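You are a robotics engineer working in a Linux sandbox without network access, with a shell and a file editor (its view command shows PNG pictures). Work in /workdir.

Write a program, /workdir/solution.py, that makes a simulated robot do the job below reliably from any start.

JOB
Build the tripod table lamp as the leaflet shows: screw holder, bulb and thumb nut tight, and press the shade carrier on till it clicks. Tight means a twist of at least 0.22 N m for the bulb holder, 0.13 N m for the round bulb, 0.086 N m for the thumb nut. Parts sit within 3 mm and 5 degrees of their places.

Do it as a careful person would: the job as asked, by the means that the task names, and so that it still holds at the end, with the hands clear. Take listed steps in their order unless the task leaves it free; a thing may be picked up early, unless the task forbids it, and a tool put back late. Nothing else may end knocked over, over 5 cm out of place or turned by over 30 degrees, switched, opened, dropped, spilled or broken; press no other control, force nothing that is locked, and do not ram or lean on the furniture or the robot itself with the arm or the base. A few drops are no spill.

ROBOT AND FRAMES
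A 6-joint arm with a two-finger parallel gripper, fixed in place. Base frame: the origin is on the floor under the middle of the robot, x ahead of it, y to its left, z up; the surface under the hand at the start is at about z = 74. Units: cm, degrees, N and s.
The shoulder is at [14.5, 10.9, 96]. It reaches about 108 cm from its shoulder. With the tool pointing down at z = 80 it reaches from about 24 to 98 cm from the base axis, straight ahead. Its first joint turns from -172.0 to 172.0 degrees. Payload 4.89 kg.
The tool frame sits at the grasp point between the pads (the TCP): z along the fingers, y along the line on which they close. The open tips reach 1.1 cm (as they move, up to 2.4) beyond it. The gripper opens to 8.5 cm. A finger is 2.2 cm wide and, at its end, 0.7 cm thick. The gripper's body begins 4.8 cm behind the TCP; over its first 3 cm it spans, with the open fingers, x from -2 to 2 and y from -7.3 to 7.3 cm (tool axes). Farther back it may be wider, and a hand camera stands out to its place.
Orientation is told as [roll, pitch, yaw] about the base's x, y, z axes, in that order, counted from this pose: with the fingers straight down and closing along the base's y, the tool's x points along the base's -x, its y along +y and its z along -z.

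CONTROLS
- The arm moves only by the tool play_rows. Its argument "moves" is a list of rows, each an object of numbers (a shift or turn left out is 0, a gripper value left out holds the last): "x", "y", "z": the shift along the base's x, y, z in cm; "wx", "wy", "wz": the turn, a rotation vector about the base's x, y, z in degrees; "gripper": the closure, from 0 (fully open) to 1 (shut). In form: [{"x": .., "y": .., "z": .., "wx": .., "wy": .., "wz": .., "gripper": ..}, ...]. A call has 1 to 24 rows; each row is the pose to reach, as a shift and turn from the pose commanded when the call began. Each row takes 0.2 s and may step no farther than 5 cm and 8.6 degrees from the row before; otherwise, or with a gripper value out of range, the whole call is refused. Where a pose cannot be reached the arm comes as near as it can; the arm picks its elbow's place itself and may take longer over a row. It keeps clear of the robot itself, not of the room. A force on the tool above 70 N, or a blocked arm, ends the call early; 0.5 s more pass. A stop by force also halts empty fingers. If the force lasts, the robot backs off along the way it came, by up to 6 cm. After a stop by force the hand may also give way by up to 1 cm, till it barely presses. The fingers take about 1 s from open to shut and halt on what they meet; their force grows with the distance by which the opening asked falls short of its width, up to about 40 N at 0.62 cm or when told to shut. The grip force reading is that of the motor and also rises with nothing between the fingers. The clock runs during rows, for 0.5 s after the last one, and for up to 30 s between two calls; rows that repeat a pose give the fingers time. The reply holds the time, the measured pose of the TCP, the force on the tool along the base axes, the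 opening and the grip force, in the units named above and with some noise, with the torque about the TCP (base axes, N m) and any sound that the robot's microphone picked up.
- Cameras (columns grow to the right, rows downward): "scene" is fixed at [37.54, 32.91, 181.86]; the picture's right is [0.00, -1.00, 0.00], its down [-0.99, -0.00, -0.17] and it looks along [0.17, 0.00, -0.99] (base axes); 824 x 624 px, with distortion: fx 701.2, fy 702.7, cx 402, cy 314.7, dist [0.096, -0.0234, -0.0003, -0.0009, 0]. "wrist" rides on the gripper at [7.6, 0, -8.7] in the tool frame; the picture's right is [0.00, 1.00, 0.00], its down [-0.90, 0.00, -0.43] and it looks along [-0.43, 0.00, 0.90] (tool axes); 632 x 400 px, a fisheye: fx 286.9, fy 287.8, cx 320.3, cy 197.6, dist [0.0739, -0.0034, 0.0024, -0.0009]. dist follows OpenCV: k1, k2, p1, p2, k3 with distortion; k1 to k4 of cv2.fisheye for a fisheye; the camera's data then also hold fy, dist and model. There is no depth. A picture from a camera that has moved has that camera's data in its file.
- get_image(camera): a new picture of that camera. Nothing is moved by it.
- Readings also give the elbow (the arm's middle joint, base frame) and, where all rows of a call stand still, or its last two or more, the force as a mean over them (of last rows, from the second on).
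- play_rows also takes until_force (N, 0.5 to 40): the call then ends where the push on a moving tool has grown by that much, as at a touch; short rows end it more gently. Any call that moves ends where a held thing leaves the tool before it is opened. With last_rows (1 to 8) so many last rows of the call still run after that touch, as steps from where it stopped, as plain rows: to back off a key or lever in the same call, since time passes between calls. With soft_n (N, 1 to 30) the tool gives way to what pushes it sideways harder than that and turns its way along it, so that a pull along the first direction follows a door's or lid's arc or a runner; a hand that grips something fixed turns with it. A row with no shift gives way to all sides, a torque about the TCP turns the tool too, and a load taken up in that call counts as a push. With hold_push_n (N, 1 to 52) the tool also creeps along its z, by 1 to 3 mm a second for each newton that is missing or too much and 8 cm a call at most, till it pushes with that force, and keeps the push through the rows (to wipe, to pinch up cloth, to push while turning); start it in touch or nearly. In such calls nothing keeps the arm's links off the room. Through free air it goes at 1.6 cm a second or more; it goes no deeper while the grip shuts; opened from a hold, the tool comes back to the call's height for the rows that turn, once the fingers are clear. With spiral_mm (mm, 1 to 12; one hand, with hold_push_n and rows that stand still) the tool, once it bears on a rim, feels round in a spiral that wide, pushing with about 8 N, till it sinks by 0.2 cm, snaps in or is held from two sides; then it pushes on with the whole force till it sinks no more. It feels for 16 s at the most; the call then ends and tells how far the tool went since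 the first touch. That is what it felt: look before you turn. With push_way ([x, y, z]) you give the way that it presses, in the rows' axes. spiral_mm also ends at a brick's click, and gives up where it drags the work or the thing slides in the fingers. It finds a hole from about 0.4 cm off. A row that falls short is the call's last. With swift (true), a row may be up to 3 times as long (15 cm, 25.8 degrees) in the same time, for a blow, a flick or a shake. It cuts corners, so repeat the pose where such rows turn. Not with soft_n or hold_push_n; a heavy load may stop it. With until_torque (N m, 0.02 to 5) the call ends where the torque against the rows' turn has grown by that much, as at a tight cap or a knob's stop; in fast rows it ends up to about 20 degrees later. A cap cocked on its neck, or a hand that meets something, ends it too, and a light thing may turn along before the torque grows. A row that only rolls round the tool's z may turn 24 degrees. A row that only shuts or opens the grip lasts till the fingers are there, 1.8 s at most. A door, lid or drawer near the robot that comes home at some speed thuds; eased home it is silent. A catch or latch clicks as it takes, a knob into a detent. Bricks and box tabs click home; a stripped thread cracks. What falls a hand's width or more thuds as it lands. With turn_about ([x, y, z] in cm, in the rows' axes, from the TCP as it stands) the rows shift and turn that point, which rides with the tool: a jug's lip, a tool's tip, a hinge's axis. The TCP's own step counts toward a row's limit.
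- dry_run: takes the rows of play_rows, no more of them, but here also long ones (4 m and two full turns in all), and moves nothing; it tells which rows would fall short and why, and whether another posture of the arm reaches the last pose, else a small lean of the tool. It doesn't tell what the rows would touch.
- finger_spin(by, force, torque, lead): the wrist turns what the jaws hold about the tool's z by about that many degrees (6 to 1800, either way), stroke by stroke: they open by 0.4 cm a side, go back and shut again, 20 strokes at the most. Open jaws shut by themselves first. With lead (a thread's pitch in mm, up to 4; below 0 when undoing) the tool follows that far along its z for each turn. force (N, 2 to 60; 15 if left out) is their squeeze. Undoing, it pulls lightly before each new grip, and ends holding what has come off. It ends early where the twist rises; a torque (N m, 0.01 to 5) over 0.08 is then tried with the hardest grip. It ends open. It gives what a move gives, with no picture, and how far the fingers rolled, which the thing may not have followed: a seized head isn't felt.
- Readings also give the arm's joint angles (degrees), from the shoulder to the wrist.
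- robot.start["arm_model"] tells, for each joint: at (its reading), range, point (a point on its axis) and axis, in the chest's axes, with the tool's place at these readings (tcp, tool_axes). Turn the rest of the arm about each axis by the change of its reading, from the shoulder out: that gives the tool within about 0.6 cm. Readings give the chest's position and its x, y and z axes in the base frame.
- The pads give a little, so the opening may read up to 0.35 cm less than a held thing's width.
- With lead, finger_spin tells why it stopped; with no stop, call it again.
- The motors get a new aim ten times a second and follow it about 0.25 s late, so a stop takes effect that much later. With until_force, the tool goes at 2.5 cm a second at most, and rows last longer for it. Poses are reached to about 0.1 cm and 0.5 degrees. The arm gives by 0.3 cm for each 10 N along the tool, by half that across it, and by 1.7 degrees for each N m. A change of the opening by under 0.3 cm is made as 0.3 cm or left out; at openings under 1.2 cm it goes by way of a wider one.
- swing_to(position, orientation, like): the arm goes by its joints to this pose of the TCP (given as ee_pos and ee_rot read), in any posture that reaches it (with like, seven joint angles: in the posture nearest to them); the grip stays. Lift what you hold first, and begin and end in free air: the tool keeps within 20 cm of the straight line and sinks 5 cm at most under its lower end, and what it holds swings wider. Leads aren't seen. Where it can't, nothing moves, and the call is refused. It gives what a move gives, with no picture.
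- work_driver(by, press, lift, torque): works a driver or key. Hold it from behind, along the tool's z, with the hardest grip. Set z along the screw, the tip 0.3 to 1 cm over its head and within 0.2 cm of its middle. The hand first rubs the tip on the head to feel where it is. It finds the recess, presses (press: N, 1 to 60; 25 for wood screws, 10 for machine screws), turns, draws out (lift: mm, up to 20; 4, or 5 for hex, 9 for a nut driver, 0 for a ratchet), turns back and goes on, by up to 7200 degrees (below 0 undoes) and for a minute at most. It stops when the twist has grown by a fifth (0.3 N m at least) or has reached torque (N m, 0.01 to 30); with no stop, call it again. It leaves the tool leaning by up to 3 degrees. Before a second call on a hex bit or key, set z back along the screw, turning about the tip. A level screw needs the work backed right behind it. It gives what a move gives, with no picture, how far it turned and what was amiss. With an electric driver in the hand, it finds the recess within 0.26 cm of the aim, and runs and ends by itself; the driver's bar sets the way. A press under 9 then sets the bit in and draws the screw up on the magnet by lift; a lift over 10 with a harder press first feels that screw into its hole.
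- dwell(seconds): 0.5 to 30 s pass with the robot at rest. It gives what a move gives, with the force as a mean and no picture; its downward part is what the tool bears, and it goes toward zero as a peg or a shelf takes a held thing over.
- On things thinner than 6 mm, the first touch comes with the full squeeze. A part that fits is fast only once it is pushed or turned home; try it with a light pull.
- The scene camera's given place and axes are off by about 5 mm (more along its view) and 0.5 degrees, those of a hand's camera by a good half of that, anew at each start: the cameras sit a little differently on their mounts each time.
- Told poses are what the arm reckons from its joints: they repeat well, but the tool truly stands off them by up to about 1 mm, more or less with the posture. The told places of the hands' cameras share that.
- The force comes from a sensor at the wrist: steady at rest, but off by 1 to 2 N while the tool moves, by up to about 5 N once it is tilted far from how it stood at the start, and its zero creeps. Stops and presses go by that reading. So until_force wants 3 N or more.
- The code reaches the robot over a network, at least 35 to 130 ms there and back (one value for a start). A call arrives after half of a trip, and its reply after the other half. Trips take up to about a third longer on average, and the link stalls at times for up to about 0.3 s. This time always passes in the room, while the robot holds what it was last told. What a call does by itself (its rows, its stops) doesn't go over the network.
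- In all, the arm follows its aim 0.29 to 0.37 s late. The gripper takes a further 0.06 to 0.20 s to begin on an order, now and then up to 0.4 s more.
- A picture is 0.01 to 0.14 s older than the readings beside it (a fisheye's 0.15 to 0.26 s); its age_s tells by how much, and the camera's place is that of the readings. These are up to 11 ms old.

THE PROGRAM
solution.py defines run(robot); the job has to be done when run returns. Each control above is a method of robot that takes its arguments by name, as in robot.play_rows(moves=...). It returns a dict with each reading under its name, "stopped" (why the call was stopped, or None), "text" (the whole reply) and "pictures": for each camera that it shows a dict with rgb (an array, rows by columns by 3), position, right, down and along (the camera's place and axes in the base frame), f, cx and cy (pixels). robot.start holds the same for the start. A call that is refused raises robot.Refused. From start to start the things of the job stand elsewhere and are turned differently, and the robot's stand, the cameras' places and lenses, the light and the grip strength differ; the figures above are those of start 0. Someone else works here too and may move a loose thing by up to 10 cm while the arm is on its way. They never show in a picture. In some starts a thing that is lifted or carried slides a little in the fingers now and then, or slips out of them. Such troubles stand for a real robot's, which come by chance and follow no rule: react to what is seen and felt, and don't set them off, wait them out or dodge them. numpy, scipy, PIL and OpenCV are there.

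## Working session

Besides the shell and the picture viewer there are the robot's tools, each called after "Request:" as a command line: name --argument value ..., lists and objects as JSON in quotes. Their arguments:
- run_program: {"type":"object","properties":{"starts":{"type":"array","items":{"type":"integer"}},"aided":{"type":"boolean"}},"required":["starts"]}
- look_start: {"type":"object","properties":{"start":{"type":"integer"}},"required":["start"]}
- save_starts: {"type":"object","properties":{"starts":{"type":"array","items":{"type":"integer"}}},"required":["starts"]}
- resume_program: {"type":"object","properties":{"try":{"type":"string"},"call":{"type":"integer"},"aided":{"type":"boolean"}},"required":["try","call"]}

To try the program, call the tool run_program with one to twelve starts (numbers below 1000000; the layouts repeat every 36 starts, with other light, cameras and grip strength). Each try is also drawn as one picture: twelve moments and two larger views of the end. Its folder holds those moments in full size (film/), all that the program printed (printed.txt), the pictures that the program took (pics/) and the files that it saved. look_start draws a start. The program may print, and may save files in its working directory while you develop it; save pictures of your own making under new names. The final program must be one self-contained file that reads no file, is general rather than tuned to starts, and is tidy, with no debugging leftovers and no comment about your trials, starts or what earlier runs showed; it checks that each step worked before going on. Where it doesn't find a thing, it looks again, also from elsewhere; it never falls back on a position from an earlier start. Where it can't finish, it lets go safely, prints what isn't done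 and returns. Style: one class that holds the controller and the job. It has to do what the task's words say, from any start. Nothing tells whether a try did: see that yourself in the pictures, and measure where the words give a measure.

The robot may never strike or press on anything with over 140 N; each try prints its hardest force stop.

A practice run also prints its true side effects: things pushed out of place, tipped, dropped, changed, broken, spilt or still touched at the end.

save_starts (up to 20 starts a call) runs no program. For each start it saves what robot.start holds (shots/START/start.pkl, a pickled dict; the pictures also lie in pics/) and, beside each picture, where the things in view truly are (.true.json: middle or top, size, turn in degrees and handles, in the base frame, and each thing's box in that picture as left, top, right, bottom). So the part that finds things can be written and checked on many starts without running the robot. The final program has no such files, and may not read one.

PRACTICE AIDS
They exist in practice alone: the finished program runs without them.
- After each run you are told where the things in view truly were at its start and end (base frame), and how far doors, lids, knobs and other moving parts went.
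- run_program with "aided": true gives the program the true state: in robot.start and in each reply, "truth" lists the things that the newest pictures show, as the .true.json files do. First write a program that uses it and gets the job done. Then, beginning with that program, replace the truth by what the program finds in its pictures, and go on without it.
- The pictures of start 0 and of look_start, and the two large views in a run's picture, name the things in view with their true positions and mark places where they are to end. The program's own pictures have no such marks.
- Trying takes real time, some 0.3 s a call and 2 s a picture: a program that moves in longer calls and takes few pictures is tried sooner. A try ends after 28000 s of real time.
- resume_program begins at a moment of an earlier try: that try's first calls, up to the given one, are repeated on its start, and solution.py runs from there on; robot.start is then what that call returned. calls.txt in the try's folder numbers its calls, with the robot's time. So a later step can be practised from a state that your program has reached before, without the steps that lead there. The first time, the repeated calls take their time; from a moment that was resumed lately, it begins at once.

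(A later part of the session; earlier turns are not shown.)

```bash
cd /workdir && sed -n 471,920p src/f_job.py
```

```text
        for thing in things:
            cells = cells[distances_to(thing, cells) > radius + 0.5]
        return cells[np.argsort(np.linalg.norm((cells - start)[:, :2], axis=1))] * [1, 1, 0] + Z * start[2]

    def next_goals(self, thing):
        """Where a part's final hold has to take it, as far as that is settled: a lying bulb goes into its stand."""
        if thing["kind"] == "bulb" and lies(thing):
            return [self.one("stand")["pose"] @ pose for pose in seat_poses("bulb", STAND_SEAT)], STAND_SEAT.looks[0]
        return (), 0

    def places(self, thing, others, shunned):
        """A resting part at free places, the least moved first, from which it could be taken with a final hold."""
        middle, radius = centre(thing), max(part_box(thing["kind"])[1][:2 + lies(thing)])
        spots = [spot for spot in [middle, *self.spots(middle, radius + 2.5, others)[::2]]
                 if all(distances_to(other, spot) > radius + 8 for other in shunned)][:150]
        options = sorted((np.linalg.norm(spot - middle) / 12 + abs(yaw) / 90, i, yaw)
                         for i, spot in enumerate(spots) for yaw in (0, 25, -25, 55, -55, 90, -90, 135, -135, 180))
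        for _, i, yaw in options:
            there = part(thing["kind"], frame(turn(Z, yaw), spots[i]) @ shifted(thing["pose"], -middle))
            if self.clearance(placed_spheres(there), others) > 1.0 and self.plan(
                    there, grasps(there, True), *self.next_goals(there), others, 0.9):
                yield there["pose"]

    def relay(self, thing, shunned=()):
        """Moves a part to a better place; one that is upset it turns over on the way if it can. False if it can't be moved."""
        kind, others = thing["kind"], self.others(thing)
        start = part(kind, self.hold["rest"] if thing is self.held else thing["pose"])
        ways = [(RESTS[kind] + UPSETS.get(kind, []), False)]
        if upset(start):
            ways.insert(0, (UPSETS[kind][:1] if start["pose"][2, 2] < -0.7 else RESTS[kind], True))
        for rests, turning in ways:
            holds = [self.hold] if thing is self.held else [
                hold for hold in grasps(thing, turning) if self.pick_room(thing, hold, others) > BARE]
            as_it_lies = kind in ("bulb", "carrier") and not thing.get("askew")
            places = self.places(start if as_it_lies else settled(start, rests, self.level), others, shunned)
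            for place in itertools.islice(places, 120 if holds else 0):
                goals = [place @ twin for twin in twins(kind)] if turning else [place]
                choice = self.plan(thing, holds, goals, 4, least=BARE)
                if choice:
                    if thing is not self.held:
                        self.pick(thing, choice[0])
                    self.set_down(goals[choice[1]])
                    return True
        return False

    def clear_round(self, thing):
        """Moves away another part that keeps the hand from this one."""
        foot = self.one("foot")
        near = sorted(self.others(thing, *self.built), key=lambda other: distances_to(other, centre(thing)))
        for count in (1, 2, 3):
            other, rest = near[count - 1], self.others(thing, *near[:count], *self.built * any(t is foot for t in near[:count]))
            if not any(self.pick_room(thing, hold, rest) > BARE for hold in grasps(thing, False)):
                continue
            if other is foot and len(self.built) <= KIT["leg"]:
                return self.move_foot(lambda pose: distances_to(thing, pose[:3, 3]) > 15, [0])
            if other["kind"] not in ("foot", "stand") and self.relay(other, [thing]):
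                return
        self.lose(thing, "can't be reached")

    def make_ready(self, thing):
        """Sees to it that a part can be taken with a final hold. One that didn't go on is taken anew."""
        if thing is self.held and (thing.pop("worn", False) or upset(part(thing["kind"], self.hold["rest"]))):
            self.relay(thing)
        if thing is self.held:
            return
        for _ in range(6):
            if not upset(thing) and self.plan(thing, grasps(thing, True), *self.next_goals(thing)):
                break
            if not self.relay(thing):
                self.clear_round(thing)
        else:
            self.lose(thing, "can't be brought to lie right")
        if thing["kind"] == "bulb" and lies(thing):
            self.release(thing, self.insert(thing, STAND_SEAT))

    def seat_plan(self, thing, seat, things):
        """The hold and the pose on its base for a part among these things, or None."""
        foot, base = (next((t["pose"] for t in things if t["kind"] == kind), None) for kind in ("foot", seat.base))
        if base is None:
            raise RuntimeError(f"the {seat.base} wasn't found")
        taken = [apply(inverse(self.one("foot")["pose"]), leg["pose"][:3, 3]) for leg in self.built]
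        poses = seat_poses(thing["kind"], seat, bearing(foot[:3, 0]) - bearing(base[:3, 0]), taken)
        holds = [self.hold] if thing is self.held else grasps(thing, True)
        choice = self.plan(thing, holds, [base @ pose for pose in poses], seat.looks[0], things)
        return choice and (choice[0], poses[choice[1]])

    def insert(self, thing, seat):
        """Takes a part and sets it into or onto its base; returns its place there. The fingers still hold it."""
        choice = self.seat_plan(thing, seat, self.things)
        if not choice:
            if thing is self.held:
                self.relay(thing)
            raise RuntimeError(f"there is no room to fit the {thing['kind']}")
        base, (hold, pose) = self.one(seat.base), choice
        if thing is not self.held:
            self.pick(thing, hold)
        if not (self.plant if thing["kind"] == "leg" else self.lower)(base, pose, seat):
            self.line(shifted(self.tool, (seat.looks[0] - seat.entry) * Z), 0.5)
            thing["worn"] = True
            raise RuntimeError(f"the {thing['kind']} doesn't go on")
        return base["pose"] @ pose

    def lower(self, base, pose, seat):
        """Lowers a round part onto its base, feeling for the hole; False if it stays on the rim."""
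        def over(lift, shift=0):
            return shifted(base["pose"] @ pose @ self.hold["pose"], lift * Z + shift)

        def height():
            return self.tool[2, 3] - over(0)[2, 3]

        across = unit(over(0)[:3, 1] * [1, 1, 0])
        self.go(over(seat.looks[0], seat.beside * across))
        for lift in seat.looks:
            self.line(over(lift, seat.beside * across), 0.25, until_force=5)
            self.measure_hold(self.measure_base(base))
            self.settle(over(lift, seat.beside * across))
        if seat.beside:
            self.feel((seat.entry - 1.2 - height()) * Z)
            rim = self.tool[2, 3]
            self.line(shifted(self.tool, 0.5 * Z))
            view = self.measure_base(base)
            self.measure_tip(view, over(seat.entry)[2, 3] - rim)
        for along, aside in PROBES:
            self.settle(over(height(), along * np.cross(across, Z) + aside * across))
            self.feel(-(height() + 0.7) * Z)
            if 0.15 < height() < seat.entry - 0.15:
                self.feel(-(height() + 0.7) * Z, 9)
            if height() < min(0.45, seat.entry / 2):
                return True
            self.line(shifted(self.tool, (max(seat.entry - height(), 0) + 0.3) * Z), 0.3)
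        return False

    def plant(self, foot, pose, seat):
        """Dips a tilted leg's corner into its socket, slides it to the two far walls and stands the leg up there."""
        def over(lift, along, aside):
            return shifted(above("leg", foot["pose"] @ pose, self.hold, seat.entry + lift), along * ahead + aside * outward)

        def height():
            return self.tool[2, 3] - over(0, 0, 0)[2, 3]

        _, ahead, outward = leading_corner(foot["pose"] @ pose, self.hold)
        self.go(over(seat.looks[0], 0, seat.beside))
        self.measure_hold(self.measure_base(foot))
        self.settle(over(seat.looks[0] - 1, 0, seat.beside))
        self.feel(-seat.looks[0] * Z)
        rim, seen = height(), self.hold["pose"]
        for probe in LEG_PROBES:
            self.line(shifted(self.tool, (rim + 0.4 - height()) * Z), 0.3)
            self.settle(over(rim + 0.4, *probe))
            self.feel(-1.2 * Z)
            if height() < rim - 0.1:
                self.line(shifted(self.tool, 0.05 * Z))
                if self.feel(0.9 * outward, 3) and self.feel(1.3 * ahead - 0.3 * Z, 3):
                    self.stand_up(foot["pose"] @ pose)
                    self.feel(-1.6 * Z, 8)
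                    if tip(self.held)[2] < foot["pose"][2, 3] + FOOT_TOP + rim - 0.8 * seat.entry:
                        return True
                    self.line(shifted(self.tool, 1.8 * Z), 0.3)
                    self.hold["pose"] = seen
        return False

    def stand_up(self, place):
        """Turns the leg upright about its leading corner. If the walls were felt well off where they were seen,
        the leg has pivoted between the pads by that much."""
        leg, pads = self.held, self.pads()
        corner, ahead, outward = leading_corner(place, self.hold)
        sweep = np.cross(pads[:3, 1], tip(leg) - pads[:3, 3]) * [1, 1, 0]
        off = (corner - 0.08 * ahead - leading_corner(leg["pose"], self.hold)[0]) @ unit(sweep)
        pivot = np.degrees((off - np.clip(off, -0.2, 0.2)) / np.linalg.norm(sweep))
        leg["pose"] = pads @ frame(turn(Y, pivot)) @ inverse(pads) @ leg["pose"]
        self.hold["pose"] = inverse(leg["pose"]) @ self.tool
        shift = leading_corner(leg["pose"], self.hold)[0] - corner + 0.08 * ahead
        self.line(shifted(place @ self.hold["pose"], shift), 0.3)

    def feel(self, way, force=4):
        """Moves the hand slowly till it bears on something, as a second touch confirms; False if it met nothing."""
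        goal, idle, last = shifted(self.tool, way), np.array(self.reply["wrist_force"]), None
        while not self.line(goal, 0.08, until_force=force):
            if (idle - self.reply["wrist_force"]) @ unit(way) > 0.6 * force or last is not None and alike(last, self.tool, 0.1, 2):
                return True
            last = self.tool
        return (idle - self.reply["wrist_force"]) @ unit(way) > 0.6 * force

    def measure_base(self, base):
        """Takes a picture, which it returns, and measures in it where the part is that takes the next one."""
        view, root = self.look(), base if base["kind"] == "stand" else self.one("foot")
        steady = (root["pose"], (0.3, 0.3, 0.08, 0, 0, 2)) if base is not root else None
        if not self.refit(root, [view], steady):
            raise RuntimeError(f"the {base['kind']} isn't where it was")
        if base["kind"] == "carrier":
            self.refit(base, [view], (base["pose"], (0.03, 0.03, 0, 0.6, 0.6, 3)))
        if base["kind"] == "shade":
            self.refit(base, [view], (base["pose"] @ frame(pos=Z * BOSS_TOP), (0.15, 0.15, 0, 0.7, 0.7, 3)))
        return view

    def release(self, thing, place):
        """Opens the fingers, backs off and checks that the part has stayed in its place."""
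        self.let_go(self.hold["width"] + (0.8 if thing["kind"] == "leg" else 1.5))
        thing["pose"] = place
        seen = self.refit(thing, [self.look()], (frame(pos=centre(thing)), (0.15, 0.15, 0.05, 1, 1, 2)))
        thing["pose"] = place
        if not seen:
            self.doubted = thing
            raise RuntimeError(f"the {thing['kind']} doesn't show in its place")

    # ------------------------------------------------------------ the lamp's place

    def lamp_at(self, pose):
        """Copies of the foot and all that is built on it, with the foot at this pose."""
        foot = self.one("foot")
        return [part(thing["kind"], pose @ inverse(foot["pose"]) @ thing["pose"]) for thing in [foot] + self.built]

    def move_foot(self, suits, yaws):
        """Sees to it that the foot stands at a pose that `suits` accepts."""
        foot = self.one("foot")
        for _ in range(3):
            if suits(foot["pose"]):
                return
            self.carry_foot(*self.foot_move(suits, yaws))
        raise RuntimeError("the foot doesn't come to stand right")

    def foot_move(self, suits, yaws):
        """The least move of the foot to a pose that suits, also if it turns out a little off: hold, pose and lift."""
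        foot = self.one("foot")
        start, loose = foot["pose"], self.others(foot, *self.built)
        options = []
        for spot in [start[:3, 3], *self.spots(start[:3, 3], 10.5, loose, (48, 80))]:
            way = spot - start[:3, 3]
            sweep = np.vstack([placed_spheres(foot) + np.r_[step, 0] for step in np.linspace(0 * Z, way, 12)[1:]])
            lift = 1.3 if not way.any() or self.clearance(sweep[sweep[:, 2] < self.level + 2], loose) > 0 else 7.5
            if lift < 2 or self.clearance(sweep + [0, 0, 7, 0], loose) > 0.5:
                cost = np.linalg.norm(way) / 8 + 3 * (lift > 2)
                options += [(cost + abs(yaw) / 120, lift, frame(turn(Z, yaw) @ start[:3, :3], spot)) for yaw in yaws]
        for _, lift, pose in sorted(options, key=lambda option: option[0]):
            if all(suits(pose @ frame(turn(Z, off))) for off in (0, 6, -6)):
                holds = [hold for hold in grasps(foot, True)
                         if self.in_reach(shifted(start @ hold["pose"], lift * Z), shifted(pose @ hold["pose"], lift * Z))]
                choice = self.plan(foot, holds, [pose], lift, loose)
                if choice:
                    return choice[0], pose, lift
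        raise RuntimeError("there is no good place for the lamp")

    def in_reach(self, start, end):
        """Whether the tool can go straight from one pose to another without a jump of the arm."""
        joints = [arm_joints(self.arm, pose) for pose in [start] + straight(start, end, 3)]
        return all(q is not None for q in joints) and abs(np.diff(joints, axis=0)).max(initial=0) < 30

    def carry_foot(self, hold, pose, lift):
        """Lifts the foot by its rod, just clear of what is in the way, and sets it down at a pose."""
        foot = self.one("foot")
        try:
            self.pick(foot, hold, lift)
            self.line(shifted(pose @ self.hold["pose"], lift * Z), 1.5)
            self.line(pose @ self.hold["pose"], 0.5)
        finally:
            if self.held is foot:
                self.line(shifted(self.tool, Z * (pose[2, 3] - foot["pose"][2, 3])), 0.5)
                self.let_go(hold["opening"])
        self.shift_lamp(frame(turn(Z, bearing(foot["pose"][:3, 0])), [*foot["pose"][:2, 3], pose[2, 3]]))
        if not self.refit(foot, [self.look()]):
            raise RuntimeError("the foot isn't where it was put")

    def site_suits(self, pose):
        """Whether all remaining parts can be fetched and fitted with the foot at this pose."""
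        spot = pose[:3, 3]
        if not 50 < np.linalg.norm((spot - self.arm["base"])[:2]) < 77:
            return False
        if self.clearance(np.array([[*(spot + Z * height), 10.5] for height in (20, 27, 34)]), []) < AMPLE:
            return False
        things, stages = self.others(self.one("foot"), *self.built) + self.lamp_at(pose), []
        for thing in map(self.one, STACK):
            if not self.is_built(thing):
                seat = SEATS[thing["kind"]]
                stages.append((thing, seat, things))
                base = next(other["pose"] for other in things if other["kind"] == seat.base)
                fitted = part(thing["kind"], base @ seat_poses(thing["kind"], seat)[0] @ frame(pos=-seat.travel * Z))
                things = [fitted if other is thing else other for other in things]
        return all(self.seat_plan(*stage) for stage in reversed(stages))

    # ------------------------------------------------------------ the steps

    def fit_leg(self, number):
        if len(self.built) >= number:
            return
        legs = [leg for leg in self.all("leg") if not self.is_built(leg)]
        if not legs:
            raise RuntimeError("a leg wasn't found")
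        leg = max(legs, key=lambda leg: (leg is self.held, bool(leg.get("askew")), bool(self.plan(leg, grasps(leg, True)))))
        self.make_ready(leg)
        if leg is not self.held:
            loose = self.others(self.one("foot"), *self.built)
            self.move_foot(lambda pose: self.seat_plan(leg, SEATS["leg"], loose + self.lamp_at(pose)),
                           [0, *(sign * yaw for yaw in range(20, 180, 20) for sign in (1, -1))])
        place = self.insert(leg, SEATS["leg"])
        self.built.append(leg)
        self.release(leg, place)

    def choose_site(self):
        for kind in STACK:
            self.make_ready(self.one(kind))
        self.move_foot(self.site_suits, [0])

    def straighten(self, leg):
        """Pinches a standing leg's faces, which sets it upright in its socket, and pushes it home."""
        choice = self.plan(leg, standing_leg_grasps(leg), least=BARE)
        if not choice:
            raise RuntimeError("there is no room to straighten a leg")
        self.approach(leg, choice[0])
        self.grip(leg, choice[0]["width"])
        self.feel(-1.2 * Z, 7)
        self.let_go(2.6, 7)

    def fit(self, kind):
        thing = self.one(kind)
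        if not self.is_built(thing):
            self.make_ready(thing)
            for leg in self.all("leg") if kind == "hub" and thing is not self.held else ():
                self.straighten(leg)
            place = self.insert(thing, SEATS[kind])
            self.built.append(thing)
            if kind in THREADS:
                self.centre_on(thing, place)
            else:
                self.release(thing, place)
        elif kind in THREADS:
            choice = self.plan(thing, grasps(thing, True))
            if not choice:
                raise RuntimeError(f"there is no room to turn the {kind}")
            self.approach(thing, choice[0])
        if kind in THREADS:
            self.screw(thing)
        elif kind == "carrier":
            self.press(thing)

    def centre_on(self, thing, place):
        """Loosens the grip on a part that has just been set on, and puts the tool on that part's axis."""
        width, low = ROUND_GRIPS[thing["kind"]]
        tool = frame(leaning(bearing(-self.tool[:3, 0]), 0), thing["pose"][:3, 3] + Z * (low + finger_reach(width)))
        self.held, thing["pose"] = None, place
        self.set_gap(width + 1.0)
        self.settle(tool)

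    def screw(self, thing):
        """Spins a part down its thread, then tightens it to its twist."""
        kind = thing["kind"]
        pitch, seat = THREADS[kind][0], SEATS[kind]
        try:
            for _ in range(8):
                self.read(self.robot.finger_spin(by=1800, lead=pitch, torque=0.07, force=15))
                thing["turned"] = thing.get("turned", 0) + self.reply.get("fingers rolled", 0)
                stop = self.reply["stopped"]
                if stop and "twist" not in stop:
                    self.doubted = thing
                    raise RuntimeError(f"the {kind} doesn't screw on ({stop})")
                if stop and thing["turned"] / 360 * pitch / 10 > 0.8 * seat.travel:
                    break
            else:
                raise RuntimeError(f"the {kind} doesn't screw home")
            thing["pose"] = self.one(seat.base)["pose"] @ frame(pos=Z * (seat.height - seat.travel))
            self.tighten(thing)
        finally:
            self.let_go(ROUND_GRIPS[kind][0] + 1.5)

    def twist_felt(self, readings):
        twists = []
        for _ in range(readings):
            self.pause()
            twists.append(self.reply["ft_torque"][2])
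        return np.mean(twists)

    def tighten(self, thing):
        """Turns a part in small steps till it bears its twist."""
        kind = thing["kind"]
        width, (_, tight, push) = ROUND_GRIPS[kind][0], THREADS[kind]
        axis = frame(leaning(bearing(-self.tool[:3, 0]) + self.joints[5] + 60, 0), self.tool[:3, 3])
        for _ in range(4):
            self.set_gap(width + 1.0)
            self.settle(axis)
            idle = self.twist_felt(5)
            self.grip(thing, width)
            self.line(shifted(self.tool, -push * Z))
            while self.joints[5] < 60:
                felt = self.reply["ft_torque"][2] - idle
                if felt > tight and self.twist_felt(4) - idle > tight:
                    return
                self.line(self.tool @ frame(turn(Z, 2.5 if felt > 0.6 * tight and kind != "nut" else 5)))
        raise RuntimeError(f"the {kind} doesn't get tight")

    def press(self, carrier):
        """Presses on the carrier's saddle with both finger tips till it clicks."""
        self.set_gap(1.0)
        holds = [grasp(leaning(azimuth, 0), Z * (SADDLE_TOP + 0.3), 1.0) for azimuth in (0, 90, 180, 270)]
        choice = self.plan(carrier, holds)
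        if not choice:
            raise RuntimeError("there is no room to press the carrier")
        tool = frame(turn(Z, bearing(carrier["pose"][:3, 0])), apply(carrier["pose"], Z * SADDLE_TOP)) @ shifted(choice[0]["pose"], -Z * SADDLE_TOP)
        self.go(backed(tool, 5))
        self.line(tool, 0.5, until_force=5)
        idle, clicked = self.reply["wrist_force"][2], False
        while not clicked and self.reply["wrist_force"][2] - idle < 40 and self.tool[2, 3] > tool[2, 3] - 2.5:
            self.line(shifted(self.tool, -0.2 * Z))
            clicked = "snap" in str(self.reply.get("heard"))
        self.line(backed(tool, 5), 1.0)
        if not clicked:
            raise RuntimeError("the carrier doesn't click on")
        height = SEATS["carrier"].height - SEATS["carrier"].travel
        carrier["pose"] = frame(carrier["pose"][:3, :3], apply(self.one("holder")["pose"], height * Z))

    def attempt(self, step):
        """Runs a step; after a failure it looks over the table again and tries anew."""
        for tries in range(7):
            try:
                if tries and step != self.survey:
                    self.survey()
                step()
                return True
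            except (RuntimeError, self.robot.Refused) as trouble:
                print(f"Trouble: {trouble}.")
        return False

    def withdraw(self):
        """Puts down what the hand holds and lifts it clear of the table."""
        if self.held:
            self.set_down(self.hold["rest"])
        self.go(self.lookout(bearing(self.tool[:3, 3] - self.arm["base"]), 48, 0, 38))

    def build(self):
        steps = [("finding the parts", self.survey), *((f"leg {n}", functools.partial(self.fit_leg, n)) for n in (1, 2, 3)),
                 ("placing the foot", self.choose_site), *((kind, functools.partial(self.fit, kind)) for kind in STACK)]
        while steps and self.attempt(steps[0][1]):
            steps.pop(0)
        try:
            self.withdraw()
        except (RuntimeError, self.robot.Refused) as trouble:
            print(f"Trouble: {trouble}.")
        print("Not done: " + ", ".join(name for name, _ in steps) + "." if steps else "The lamp is built.")


def run(robot):
    LampBuilder(robot).build()
```

```bash
cd /workdir && cat tmp/x_dev.py && cat tmp/t_drop.py && cat tmp/simall.sh && cat tmp/lg.py && cat tmp/x5.py
```

```text
import pickle, time, traceback, resource
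import builtins
LOG=open('log.txt','w')
def print(*a):
    builtins.print(*a,file=LOG,flush=True)
    if str(a[0]).startswith(('Trouble','Not done','The lamp','Traceback','real')): builtins.print(str(a[0])[-300:])
np.set_printoptions(precision=2,suppress=True,linewidth=170)
NAMES={'lamp foot':'foot','lamp leg':'leg','lamp hub':'hub','drum shade':'shade','bulb holder':'holder','round bulb':'bulb','shade carrier':'carrier','thumb nut':'nut','bulb stand':'stand'}
MID={'foot':8.1,'leg':0,'hub':1,'holder':1.78,'stand':1,'bulb':3.35,'carrier':5.98,'shade':5.29,'nut':1.2}
class Spy:
    def __init__(s,robot,dev): s.r=robot; s.dev=dev; s.start=robot.start; s.Refused=robot.Refused; s.n=0
    def __getattr__(s,k):
        f=getattr(s.r,k)
        def g(**kw):
            s.n+=1; r=f(**kw)
            if k=='get_image': s.dev.pic=r['pictures']['wrist']; s.dev.truth=r.get('truth') or []
            odd={a:(b[:60] if isinstance(b,str) and 'as much as was asked' in b else b) for a,b in r.items() if not a.startswith('stopped in') and a not in('text','t','ee_pos','ee_rot','wrist_force','ft_torque','finger_gap','grip_force','joint angles','elbow',"joints allow a turn about the tool's z of",'chest position','chest axes','pictures','truth','mean force') and b}
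            if odd and not (list(odd)==['stopped'] and 'until_force' in kw and 'left' not in odd['stopped']): print(f'      [{s.n}] {k} {odd} gap {r.get("finger_gap")}')
            return r
        return g
class Dev(LampBuilder):
    def __init__(s,robot):
        s.truth=[]; s.shots=[]; s.depth=0; s.t0=time.time(); super().__init__(Spy(robot,s))
    def err(s,t):
        c=[u for u in s.truth if NAMES.get(u['name'])==t['kind']]
        if not c: return ''
        p=apply(t['pose'],[0,0,MID[t['kind']]]); u=min(c,key=lambda u:np.linalg.norm(p-u['centre']))
        return f"err {p-u['centre']} tilt {angle(t['pose'][:3,2],Z):.1f}/{u['tilt']}"+(" yaw %.1f"%wrap(bearing(t['pose'][:3,0])-u['yaw']+90,120) if t['kind']=='foot' else '')
    def log(s,*a): print('  '*s.depth+f'[{s.robot.n} {s.reply["t"]:.0f}s]',*a)
    def state(s):
        idx=lambda t:[i for i,u in enumerate(s.things) if u is t][0]
        return dict(things=[dict(t) for t in s.things],built=[idx(t) for t in s.built],held=idx(s.held) if s.held else None,hold=dict(s.hold) if s.hold else None,mount=s.mount,colour=s.colour,calibrated=s.calibrated,level=s.level)
    def look(s):
        v=super().look(); p=dict(s.pic); p.update(tool=s.tool,gap=s.gap,truth=s.truth,name=str(len(s.shots)),call=s.robot.n,state=s.state()); s.shots.append(p); v['name']=p['name']; return v
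    def chart(s,views,g=()):
        super().chart(views,g); s.charted=(s.field.astype(np.float16),s.table)
    def refit(s,t,views,freedom=None):
        old=t['pose']; ok=super().refit(t,views,freedom); g=[t]+s.built*(t['kind']=='foot')
        s.log('refit',t['kind'],[v['name'] for v in views],'OK' if ok else 'NO','%.2f'%score(g,views,s.things),'moved',difference(old,t['pose']),s.err(t)); return ok
    def measure_hold(s,view):
        old=s.hold['pose']; a=agreement(s.held,view,s.others(s.held)); super().measure_hold(view)
        s.log('hold',s.held['kind'],view['name'],'%.2f -> %.2f (%d)'%(a[0],*agreement(s.held,view,s.others(s.held))),'in tool',difference(inverse(old),inverse(s.hold['pose'])),s.err(s.held))
    def follow(s,poses,**o):
        try:
            r=super().follow(poses,**o)
            if not r and o.get('until_force') in (5,6): s.log('stop, left',difference(s.tool,poses[-1]),'F',s.reply['wrist_force'],'T',s.reply['ft_torque'],'z %.2f'%s.tool[2,3])
            return r
        except RuntimeError:
            s.log('short, left',difference(s.tool,poses[-1]),'q',s.joints,'F',s.reply['wrist_force'],'T',s.reply['ft_torque'],s.reply['text'][:200]); raise
    def feel(s,way,force=4):
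        a=s.tool; n=s.robot.n; r=super().feel(way,force); s.log('sink %.2f of %.2f'%((s.tool[:3,3]-a[:3,3])@unit(way),np.linalg.norm(way)),r,'z %.2f'%tip(s.held or part('',s.tool))[2],'calls',s.robot.n-n,'F',s.reply['wrist_force']); return r
    def stand_up(s,place):
        h=s.hold['pose']; c,a,b=leading_corner(place,s.hold); A=np.array([a,b,Z]); o=A@(leading_corner(s.held['pose'],s.hold)[0]-c); super().stand_up(place); s.log('stand_up corner',o,'pivot %.1f'%difference(inverse(h),inverse(s.hold['pose']))[4],'F',A@s.reply['wrist_force'])
    def measure_tip(s,view,rise):
        old=tip(s.held); a=agreement(s.held,view,s.others(s.held)); super().measure_tip(view,rise)
        s.log('tip rise %.2f'%rise,view['name'],'%.2f -> %.2f (%d)'%(a[0],*agreement(s.held,view,s.others(s.held))),'moved',tip(s.held)-old,s.err(s.held))
    def twist_felt(s,n):
        m=super().twist_felt(n); s.log('twist %.3f q6 %.0f'%(m,s.joints[5]),'F',s.reply['wrist_force']); return m
    def attempt(s,step):
        if s.skip: s.skip-=1; return True
        s.stepno+=1
        pickle.dump(dict(s.state(),charted=getattr(s,'charted',None),stepno=s.stepno-1),open('ck_%d.pkl'%s.robot.n,'wb')); return super().attempt(step)
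    skip=stepno=0
    def restore(s,f):
        S=pickle.load(open(f,'rb')); s.things=S['things']; s.built=[s.things[i] for i in S['built']]; s.held=None if S['held'] is None else s.things[S['held']]
        for k in ('hold','mount','colour','calibrated','level','charted'): setattr(s,k,S[k])
        s.field,s.table=S['charted'][0].astype(float),S['charted'][1]; s.skip=s.stepno=S['stepno']; s.surveys=1
    def centre_on(s,t,place):
        a=s.tool; super().centre_on(t,place); s.log('centre',difference(a,s.tool))
    def pick(s,t,hold,lift=4.0):
        s.log('pick',t['kind'],t['pose'][:3,3].round(),'cost %.2f'%hold['cost'],'q',arm_joints(s.arm,t['pose']@hold['pose']).round()); super().pick(t,hold,lift); s.log('held gap',s.gap,'F',s.reply['wrist_force'])
    def report(s):
        for t in s.things: print('    ',t['kind'],centre(t),s.err(t))
        print('     mount',difference(frame(),s.mount))
    def save(s):
        pickle.dump(s.shots,open('shots.pkl','wb')); pickle.dump(dict(s.state(),charted=getattr(s,'charted',None),arm=s.arm,tool=s.tool,joints=s.joints,gap=s.gap),open('state.pkl','wb'))
def traced(name):
    def f(s,*a,**k):
        s.log(name,*[x['kind'] if isinstance(x,dict) and 'kind' in x else x for x in a if isinstance(x,(str,float)) or isinstance(x,dict) and 'kind' in x]); s.depth+=1
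        try:
            r=getattr(LampBuilder,name)(s,*a,**k)
            if name=='survey': s.report()
            return r
        finally: s.depth-=1
    setattr(Dev,name,f)
for n in 'survey calibrate relay fit_leg choose_site fit screw tighten press carry_foot set_down withdraw insert straighten clear_round search'.split(): traced(n)
def run(robot):
    d=Dev(robot)
    try: MAIN(d)
    except Exception: print(traceback.format_exc())
    finally: d.save(); print('real %.0f s cpu %.0f s mem %d MB'%(time.time()-d.t0,time.process_time(),resource.getrusage(0).ru_maxrss/1024))
def MAIN(d): d.build()
# mock: a part in a random rest at a random place; can it be made ready?
exec(open('tmp/t_sim.py').read().split("if __name__")[0])
for seed in map(int,sys.argv[2:]):
    rng=np.random.default_rng(seed); s=Sim(seed%36); kind=sys.argv[1]; t=s.one(kind); R=UPSETS.get(kind,[])+RESTS[kind][:1]*(kind in('leg','bulb','carrier'))
    rest=R[rng.integers(len(R))][0]; c=centre(t)
    while True:
        spot=np.r_[c[:2]+rng.normal(0,8,2),74]; u=resting(kind,rest,rng.uniform(0,360),spot)
        if s.clearance(placed_spheres(u),s.others(t))>-.2 and s.table[tuple((spot[:2]-AREA[0]).astype(int))]: break
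    t['pose']=u['pose']; t0=time.time(); a=angle(t['pose'][:3,2],Z); gap=s.clearance(placed_spheres(u),s.others(t))
    ok=s.attempt(lambda: s.fit_leg(1) if 0 else s.make_ready(t))
    if ok and kind=='leg':
        s.things=[x for x in s.things if x is t or x['kind']!='leg' or x.update(kind='leg') is None]; s.all=lambda k,f=s.all:[t] if k=='leg' else f(k); ok=s.attempt(lambda: s.fit_leg(1))
    print(kind,seed,'OK' if ok else 'FAIL','tilt %.0f gap %.1f r %.0f'%(a,gap,np.linalg.norm((spot-s.arm['base'])[:2])),'%.0fs'%(time.time()-t0),'; '.join(s.ev),flush=True)
#!/bin/bash
cd /workdir; export OMP_NUM_THREADS=1 OPENBLAS_NUM_THREADS=1
echo ${@:-$(seq 0 35)} | tr ' ' '\n' | xargs -P2 -I{} sh -c "timeout ${T:-40} python3 tmp/t_sim.py {} 2>&1 | tail -1 | grep . || echo {} timeout" | sort -n
import sys,re
L=open(f'/workdir/runs/{sys.argv[1]}_start{sys.argv[2]}/log.txt').read().split('\n'); ins=False; out=[]; sinks=[]
def flush():
    global sinks
    if sinks: out.append(' sinks z '+' '.join(sinks) if len(sinks)<12 else ' sinks(%d) z '%len(sinks)+' '.join(sinks[:4])+' .. '+' '.join(sinks[-3:])); sinks=[]
for l in L:
    if re.match(r'\[\d+ \d+s\] survey',l): flush(); ins=True; out.append(l); continue
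    if ins and l.startswith(' '):
        if ' NO ' in l: out.append(re.sub(r'\[\'.*?\]','',l)[:40])
        continue
    ins=False
    m=re.search(r'\] sink .* z (\S+)',l)
    if m: sinks.append(m[1]); continue
    flush()
    l=re.sub(r' +',' ',l).replace('[ ','[').replace(' ]',']').replace("'",'').replace('the twist at the wrist rose to the torque asked for','TWIST').replace('; the commanded pose is now the measured one','')
    l=re.sub(r'(?<![0-9])0\.','.',l); l=re.sub(r'\[(\d+) \d+s\]',r'\1',l); l=re.sub(r'-?\.(?=[ \]])','0',l) if 0 else l
    out.append(l[:160])
flush()
print('\n'.join(out))
def MAIN(d):
    d.restore('/workdir/runs/040_start24/ck_122.pkl')
    legs=d.all('leg'); leg=max(legs,key=lambda l:bool(d.plan(l,grasps(l,True))))
    seat=SEATS['leg']; hold,pose=d.seat_plan(leg,seat,d.things); foot=d.one('foot')
    d.pick(leg,hold)
    for e,a in ((0,0),(0,.2),(0,-.2),(.14,0),(-.14,0),(0,0)):
        print('trial',e,a)
        _,ahead,outward=leading_corner(foot['pose']@pose,d.hold); A=np.array([ahead,outward,Z])
        off=frame(pos=foot['pose'][:3,:3].T@(e*ahead+a*outward))
        r=d.plant(foot,off@pose,seat); d.look(); print('  ->',r,'tip',A@(tip(leg)-tip(part('leg',foot['pose']@pose))),'F',A@d.reply['wrist_force'],d.err(leg),d.err(foot))
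        d.line(shifted(d.tool,2.2*Z),.3); d.pause(); print('  idle',A@d.reply['wrist_force'])
```

```bash
cd /workdir && cat tmp/t_sim.py tmp/lib.py tmp/ov.py tmp/sub.py; ls tmp | head -100; df -h . | tail -1
```

```text
# offline kinematic mock: runs the planner through the whole job
exec(open('tmp/lib.py').read())
for f in ('e_grasps','f_job'): exec(compile(open(f'src/{f}.py').read(),f'src/{f}.py','exec'))
import traceback
np.set_printoptions(precision=1,suppress=True,linewidth=170)
V=os.environ.get('V')
class Sim(LampBuilder):
    def __init__(s,i):
        S=pickle.load(open(f'tmp/st/{i}.pkl','rb')); s.S=S
        class R: Refused=ValueError; start=None
        s.robot=R
        s.arm=S['arm']; s.level=74.; s.things=S['things']; s.built=[]; s.held=s.hold=None; s.field=distance_field(S['heights']); s.table=S['table']
        s.tool=S['tool']; s.joints=S['joints']; s.gap=8.5; s.ev=[]; s.rows=0; s.least=(9,''); s.stage=''; s.doubted=None; s.reply={'wrist_force':[0,0,0],'heard':'snap'}; s.barred=[]; s.fallen=set()
    def follow(s,poses,**o):
        for p in poses:
            q=arm_joints(s.arm,p)
            if q is None: raise RuntimeError(f'MOCK unreachable {p[:3,3]} from q {s.joints}')
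            if abs(q-s.joints).max()>45: raise RuntimeError(f'MOCK joint jump {s.joints} {q}')
            if robot_spheres(s.arm,q,s.gap)[1]<0: s.ev.append('!self')
            s.joints=q; s.tool=p; s.rows+=1
            if s.held and s.held['kind']=='foot': s.shift_lamp(s.tool@inverse(s.hold['pose']))
            elif s.held: s.held['pose']=s.tool@inverse(s.hold['pose'])
        return True
    def set_gap(s,g):
        s.gap=max(g,s.want) if g<s.gap else g
    want=0
    def pick(s,t,hold,lift=4.0):
        if V: print('  pick',t['kind'],centre(t),'tilt %.0f'%angle((t['pose']@hold['pose'])[:3,2],-Z),'room %.2f'%s.pick_room(t,hold,s.others(t)),arm_joints(s.arm,t['pose']@hold['pose']))
        s.want=hold['width']; s.gap=hold['opening']; super().pick(t,hold,lift); s.want=0
    def grip(s,k,w): s.gap=w
    def pause(s): pass
    def look(s): return None
    def refit(s,*a): return True
    def measure_hold(s,v): pass
    def measure_base(s,b): pass
    def measure_tip(s,v,r): pass
    def feel(s,way,f=4):
        k=s.touches.pop(0) if s.touches else .5; s.line(shifted(s.tool,unit(way)*(k if k>0 else np.linalg.norm(way)+k))); return True
    touches=[]
    def insert(s,t,seat): s.touches=[2,.65,.3,.45,1.1] if t['kind']=='leg' else [-1.2,-.7] if seat.beside else [-.7]; return super().insert(t,seat)
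    def survey(s): pass
    def screw(s,t):
        t['pose']=shifted(t['pose'],-SEATS[t['kind']].travel*Z); s.let_go(ROUND_GRIPS[t['kind']][0]+1.5)
    def relay(s,t,sh=()):
        a=centre(t); r=super().relay(t,sh); s.ev.append('relay %s %.0f t%.0f'%(t['kind'],np.linalg.norm(centre(t)-a),angle(t['pose'][:3,2],Z))+'X'*(not r)); return r
    def carry_foot(s,hold,pose,lift):
        d=difference(s.one('foot')['pose'],pose); r=super().carry_foot(hold,pose,lift)
        if 1: s.ev.append('foot %.0f/%.0f%s'%(np.linalg.norm(d[:3]),d[5],'^'*(lift>2)))
        return r
    def attempt(s,step):
        t0=time.time()
        try: step(); return True
        except RuntimeError as e:
            s.ev.append(f'** {e}')
            if V: traceback.print_exc()
            return False
        finally:
            if time.time()-t0>12: s.ev.append('(%.0fs)'%(time.time()-t0))
def picture(s):
    h=s.S['heights']; k=6
    im=np.where(np.isinf(h),40,np.where(h>0,200-5*np.minimum(h,28),np.where(s.table,245,215))).astype(np.uint8); im=cv2.cvtColor(cv2.resize(im[::-1,::-1].copy(),None,fx=k,fy=k,interpolation=cv2.INTER_NEAREST),cv2.COLOR_GRAY2BGR)
    px=lambda p:(int((AREA[1][1]-.5-p[1])*k),int((AREA[1][0]-.5-p[0])*k))
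    for r in (40,60,80,92): cv2.circle(im,px(s.arm['base']),r*k,(200,160,160),1)
    for t in s.things:
        col={'bulb':(0,0,255),'stand':(255,0,0),'carrier':(0,160,200),'leg':(30,70,130),'nut':(255,0,255),'holder':(0,160,0)}.get(t['kind'],(90,130,170))
        for p in placed_spheres(t): cv2.circle(im,px(p),int(p[3]*k*.7),col,-1)
    return im[:int(118*k),int(18*k):int(140*k)]
if __name__=='__main__':
  ims=[]
  for i in map(int,sys.argv[1:]):
    s=Sim(i); t0=time.time(); ims.append(picture(s))
    import io,contextlib
    if V: s.build()
    else:
        with contextlib.redirect_stdout(io.StringIO()) as o: s.build()
    print(i,'OK' if len(s.built)==9 else f'FAIL {len(s.built)}','%.0fs'%(time.time()-t0),s.rows,'rows','; '.join(s.ev),flush=True); ims.append(picture(s))
  if os.environ.get('P'): mont(ims,'tmp/m.png',min(4,len(ims)))
import pickle,glob,sys,time,os
os.chdir('/workdir')
for f in ('a_base','b_shapes','c_vision','d_arm'): exec(compile(open(f'src/{f}.py').read(),f'src/{f}.py','exec'))
sys.path.insert(0,'tmp')
from mont import mont
NAMES={'lamp foot':'foot','lamp leg':'leg','lamp hub':'hub','drum shade':'shade','bulb holder':'holder','round bulb':'bulb','shade carrier':'carrier','thumb nut':'nut','bulb stand':'stand'}
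def load(d):
    S=pickle.load(open(d,'rb')); V=[]
    for s in S:
        v=make_view(s,s['tool'],s['gap']); v['name']=s['name']; v['truth']=s.get('truth'); V.append(v)
    return V
def draw(view,things,others=(),k=1):
    im=cv2.resize(view['rgb'][:,:,::-1].astype(np.uint8),None,fx=k,fy=k,interpolation=cv2.INTER_CUBIC)
    cs,_=cv2.findContours(view['mask'],cv2.RETR_LIST,cv2.CHAIN_APPROX_NONE); cv2.drawContours(im,[(c*k).astype(int) for c in cs],-1,(255,255,0),1)
    for t in things:
        o=outline_in(view,t,others)
        if len(o[0])<5: continue
        P,sl,off,st,_=compare(view,t['pose'],o,.12)
        for p,f,s in zip((project(view,P)+.5)*k-.5,off,st): cv2.circle(im,(int(p[0]*16),int(p[1]*16)),10 if k<3 else 16,(255,0,0) if s<.4 else (0,255,0) if abs(f)<.8 else (0,0,255),-1,cv2.LINE_AA,4)
    cv2.putText(im,str(view.get('name')),(5,25),0,.8,(0,0,255),2)
    return im
def crop(view,t,others=(),size=300):
    P=project(view,placed_spheres(t)[:,:3]); lo,hi=np.clip(P.min(0),0,[632,400]),np.clip(P.max(0),0,[632,400]); c=(lo+hi)/2; r=max(hi-lo)/2+10; k=size/2/r
    im=cv2.warpAffine(view['rgb'][:,:,::-1].astype(np.uint8),np.array([[k,0,size/2-k*c[0]],[0,k,size/2-k*c[1]]]),(size,size),flags=cv2.INTER_CUBIC)
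    o=outline_in(view,t,others)
    if len(o[0])>=5:
        P,sl,off,st,_=compare(view,t['pose'],o,.12)
        for p,f,s in zip((project(view,P)-c)*k+size/2,off,st): cv2.circle(im,(int(p[0]*16),int(p[1]*16)),16,(255,0,0) if s<.4 else (0,255,0) if abs(f)<.8 else (0,0,255),-1,cv2.LINE_AA,4)
    cv2.putText(im,'%s %.2f'%(view.get('name'),agreement(t,view,others)[0]),(3,15),0,.5,(0,0,255),1)
    return im
def err(t,truth):
    c=[np.array(u['centre']) for u in truth if NAMES.get(u['name'])==t['kind']]
    if not c: return np.full(3,np.nan)
    p=apply(t['pose'],[0,0,{'foot':8.1,'leg':0,'hub':1,'holder':1.8,'stand':1,'bulb':3.35,'carrier':6,'shade':5.3,'nut':1.2}[t['kind']]])
    return min((p-x for x in c),key=np.linalg.norm)
# overlay of the state at the NEXT shot (after the fits) : ov.py RUN START idx..
exec(open('tmp/lib.py').read())
S=pickle.load(open(f'runs/{sys.argv[1]}_start{sys.argv[2]}/shots.pkl','rb')); ims=[]
for i in map(int,sys.argv[3:]):
    p=S[i]; st=p['state']; v=make_view(p,p['tool'],p['gap']); v['name']=p['name']; aim(v,st['mount']); develop(v,st['colour'])
    th=st['things']; foot=[t for t in th if t['kind']=='foot'][0]; g=[foot]+[th[j] for j in st['built']]
    adjust(g,[v],*resting_slack(foot,.5,.08),(.5,.35,.25,.15,.12),th)
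    print(i,[(t['kind'],'%.2f/%d'%agreement(t,v,th)) for t in g])
    ims.append(draw(v,th,th,k=float(os.environ.get('K',1.5))))
mont(ims,'tmp/m.png',min(2,len(ims)))
def sub(p,a,b):
    p=p if '/' in p else {'a':'src/a_base.py','b':'src/b_shapes.py','c':'src/c_vision.py','d':'src/d_arm.py','e':'src/e_grasps.py','f':'src/f_job.py','x':'tmp/x_dev.py'}[p]
    s=open(p).read(); assert s.count(a)>=1,(p,a); open(p,'w').write(s.replace(a,b))
def between(p,a,b,new):
    p=p if '/' in p else {'a':'src/a_base.py','b':'src/b_shapes.py','c':'src/c_vision.py','d':'src/d_arm.py','e':'src/e_grasps.py','f':'src/f_job.py','x':'tmp/x_dev.py'}[p]
    s=open(p).read(); i=s.index(a); j=s.index(b,i+1); open(p,'w').write(s[:i]+new+s[j:])
a.py
arm.pkl
cal1.py
cal2.py
cal3.py
dbg1.py
lay.py
leaf.png
lg.py
lg.sh
lib.py
m.png
m2.png
mkstates.py
mont.py
o1.txt
o2.txt
ov.py
p1.pkl
rechart.py
show.py
sim.txt
simall.sh
sk.py
src_044
st
sub.py
sum.py
t1.py
t_arm.py
t_cal.py
t_crop.py
t_d.py
t_det.py
t_dims.py
t_drop.py
t_low.py
t_map.py
t_p.py
t_replay.py
t_self.py
t_sh.py
t_sim.py
vis0.py
x1.py
x1_bulb.py
x1_carrier.py
x1_hub.py
x1_nut.py
x1_shade.py
x1_survey.py
x2.py
x3.py
x4.py
x5.py
x_ctl.py
x_dev.py
/dev/vda        252G  5.2G   76G   7% /
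```

```bash
cd /workdir && T=90 tmp/simall.sh 2>&1 | cut -c1-170
```

```text
0 OK 8s 1194 rows foot 0/-80; relay nut 5 t0; foot 5/0
1 OK 9s 1242 rows foot 0/-120; relay nut 16 t0; foot 28/0
2 OK 6s 1111 rows relay leg 2 t90; foot 0/-60
3 OK 13s 1169 rows relay leg 0 t90; foot 2/-100; foot 18/0
4 OK 6s 981 rows foot 0/-100
5 OK 9s 1191 rows foot 0/120; foot 6/0
6 OK 10s 1124 rows foot 3/0; foot 6/0
7 OK 9s 1197 rows foot 0/-140; relay carrier 0 t101; foot 28/0
8 OK 6s 1131 rows foot 0/40; foot 0/-80
9 OK 8s 1233 rows foot 0/20; foot 0/-60; foot 28/0
10 OK 10s 1151 rows foot 0/-40; foot 0/120; foot 2/0
11 OK 9s 1242 rows foot 0/-40; foot 0/40; foot 0/-80; relay bulb 13 t72; foot 7/0
12 OK 8s 1208 rows foot 2/-40; foot 0/-120; foot 3/0
13 OK 11s 1059 rows foot 8/0
14 OK 8s 1105 rows foot 6/20; foot 0/-120
15 OK 9s 1266 rows foot 0/20; foot 0/60; relay holder 7 t0; foot 4/0
16 OK 8s 1118 rows foot 0/-40; foot 0/-120; foot 3/0
17 OK 9s 1099 rows foot 0/-80; foot 2/0
18 OK 7s 1087 rows foot 1/60; foot 0/-120
19 OK 7s 1090 rows foot 0/-20; foot 0/-80
20 OK 12s 1233 rows foot 0/-40; foot 0/-120; foot 28/0^
21 OK 7s 999 rows foot 0/-20; foot 0/-120
22 OK 10s 1272 rows relay leg 0 t90; foot 0/-100; relay holder 17 t0; relay nut 22 t0; foot 24/0
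23 OK 9s 1245 rows foot 2/-100; relay bulb 0 t74; foot 3/0
24 FAIL 2 48s 316 rows foot 0/40; ** there is no good place for the lamp; (47s)
25 OK 12s 1238 rows foot 0/60; foot 3/20; relay shade 29 t0; relay nut 15 t0; foot 11/0
26 OK 11s 1091 rows foot 0/20; foot 0/-60; relay holder 8 t0; foot 21/0
27 OK 8s 1178 rows foot 0/20; foot 0/-60; foot 3/0
28 OK 6s 1042 rows foot 0/-40
29 OK 9s 1116 rows foot 0/-20; foot 0/120; foot 2/0
30 OK 7s 1157 rows foot 0/20; relay leg 0 t90; relay nut 9 t0
31 OK 8s 1128 rows foot 0/-100; foot 14/0
32 OK 9s 1145 rows foot 0/20; foot 0/-100; relay bulb 0 t74
33 OK 13s 1370 rows foot 0/-40; foot 0/-120; relay carrier 26 t101; foot 39/0^
34 OK 11s 1072 rows foot 0/60; foot 4/-120; foot 2/0
35 OK 8s 987 rows foot 0/40; foot 4/0
```

```bash
cd /workdir && V=1 P=1 python3 tmp/t_sim.py 24 2>&1 | tail -30; diff tmp/src_044/f_job.py src/f_job.py | grep -n "in_reach\|foot_move" 
```

```text
Traceback (most recent call last):
  File "/workdir/tmp/t_sim.py", line 52, in attempt
    try: step(); return True
         ~~~~^^
  File "src/f_job.py", line 762, in fit_leg
    self.move_foot(lambda pose: self.seat_plan(leg, SEATS["leg"], loose + self.lamp_at(pose)),
    ~~~~~~~~~~~~~~^^^^^^^^^^^^^^^^^^^^^^^^^^^^^^^^^^^^^^^^^^^^^^^^^^^^^^^^^^^^^^^^^^^^^^^^^^^^
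  File "src/f_job.py", line 689, in move_foot
    self.carry_foot(*self.foot_move(suits, yaws))
                     ~~~~~~~~~~~~~~^^^^^^^^^^^^^
  File "src/f_job.py", line 711, in foot_move
    raise RuntimeError("there is no good place for the lamp")
RuntimeError: there is no good place for the lamp
  pick leg [72.2 54.3 74.7] tilt 34 room 1.20 [ 24.3  57.3  74.8 157.6  66.6 140.2]
  pick foot [49.  76.5 82.1] tilt 0 room 0.35 [51.9 62.  29.  91.  90.  22.4]
  pick leg [68.7 61.6 74.7] tilt 34 room 2.84 [ 30.5  59.6  70.4 157.6  69.3 145.9]
Not done: leg 3, placing the foot, hub, holder, bulb, carrier, shade, nut.
24 FAIL 2 51s 316 rows foot 0/40; ** there is no good place for the lamp; (49s)
```

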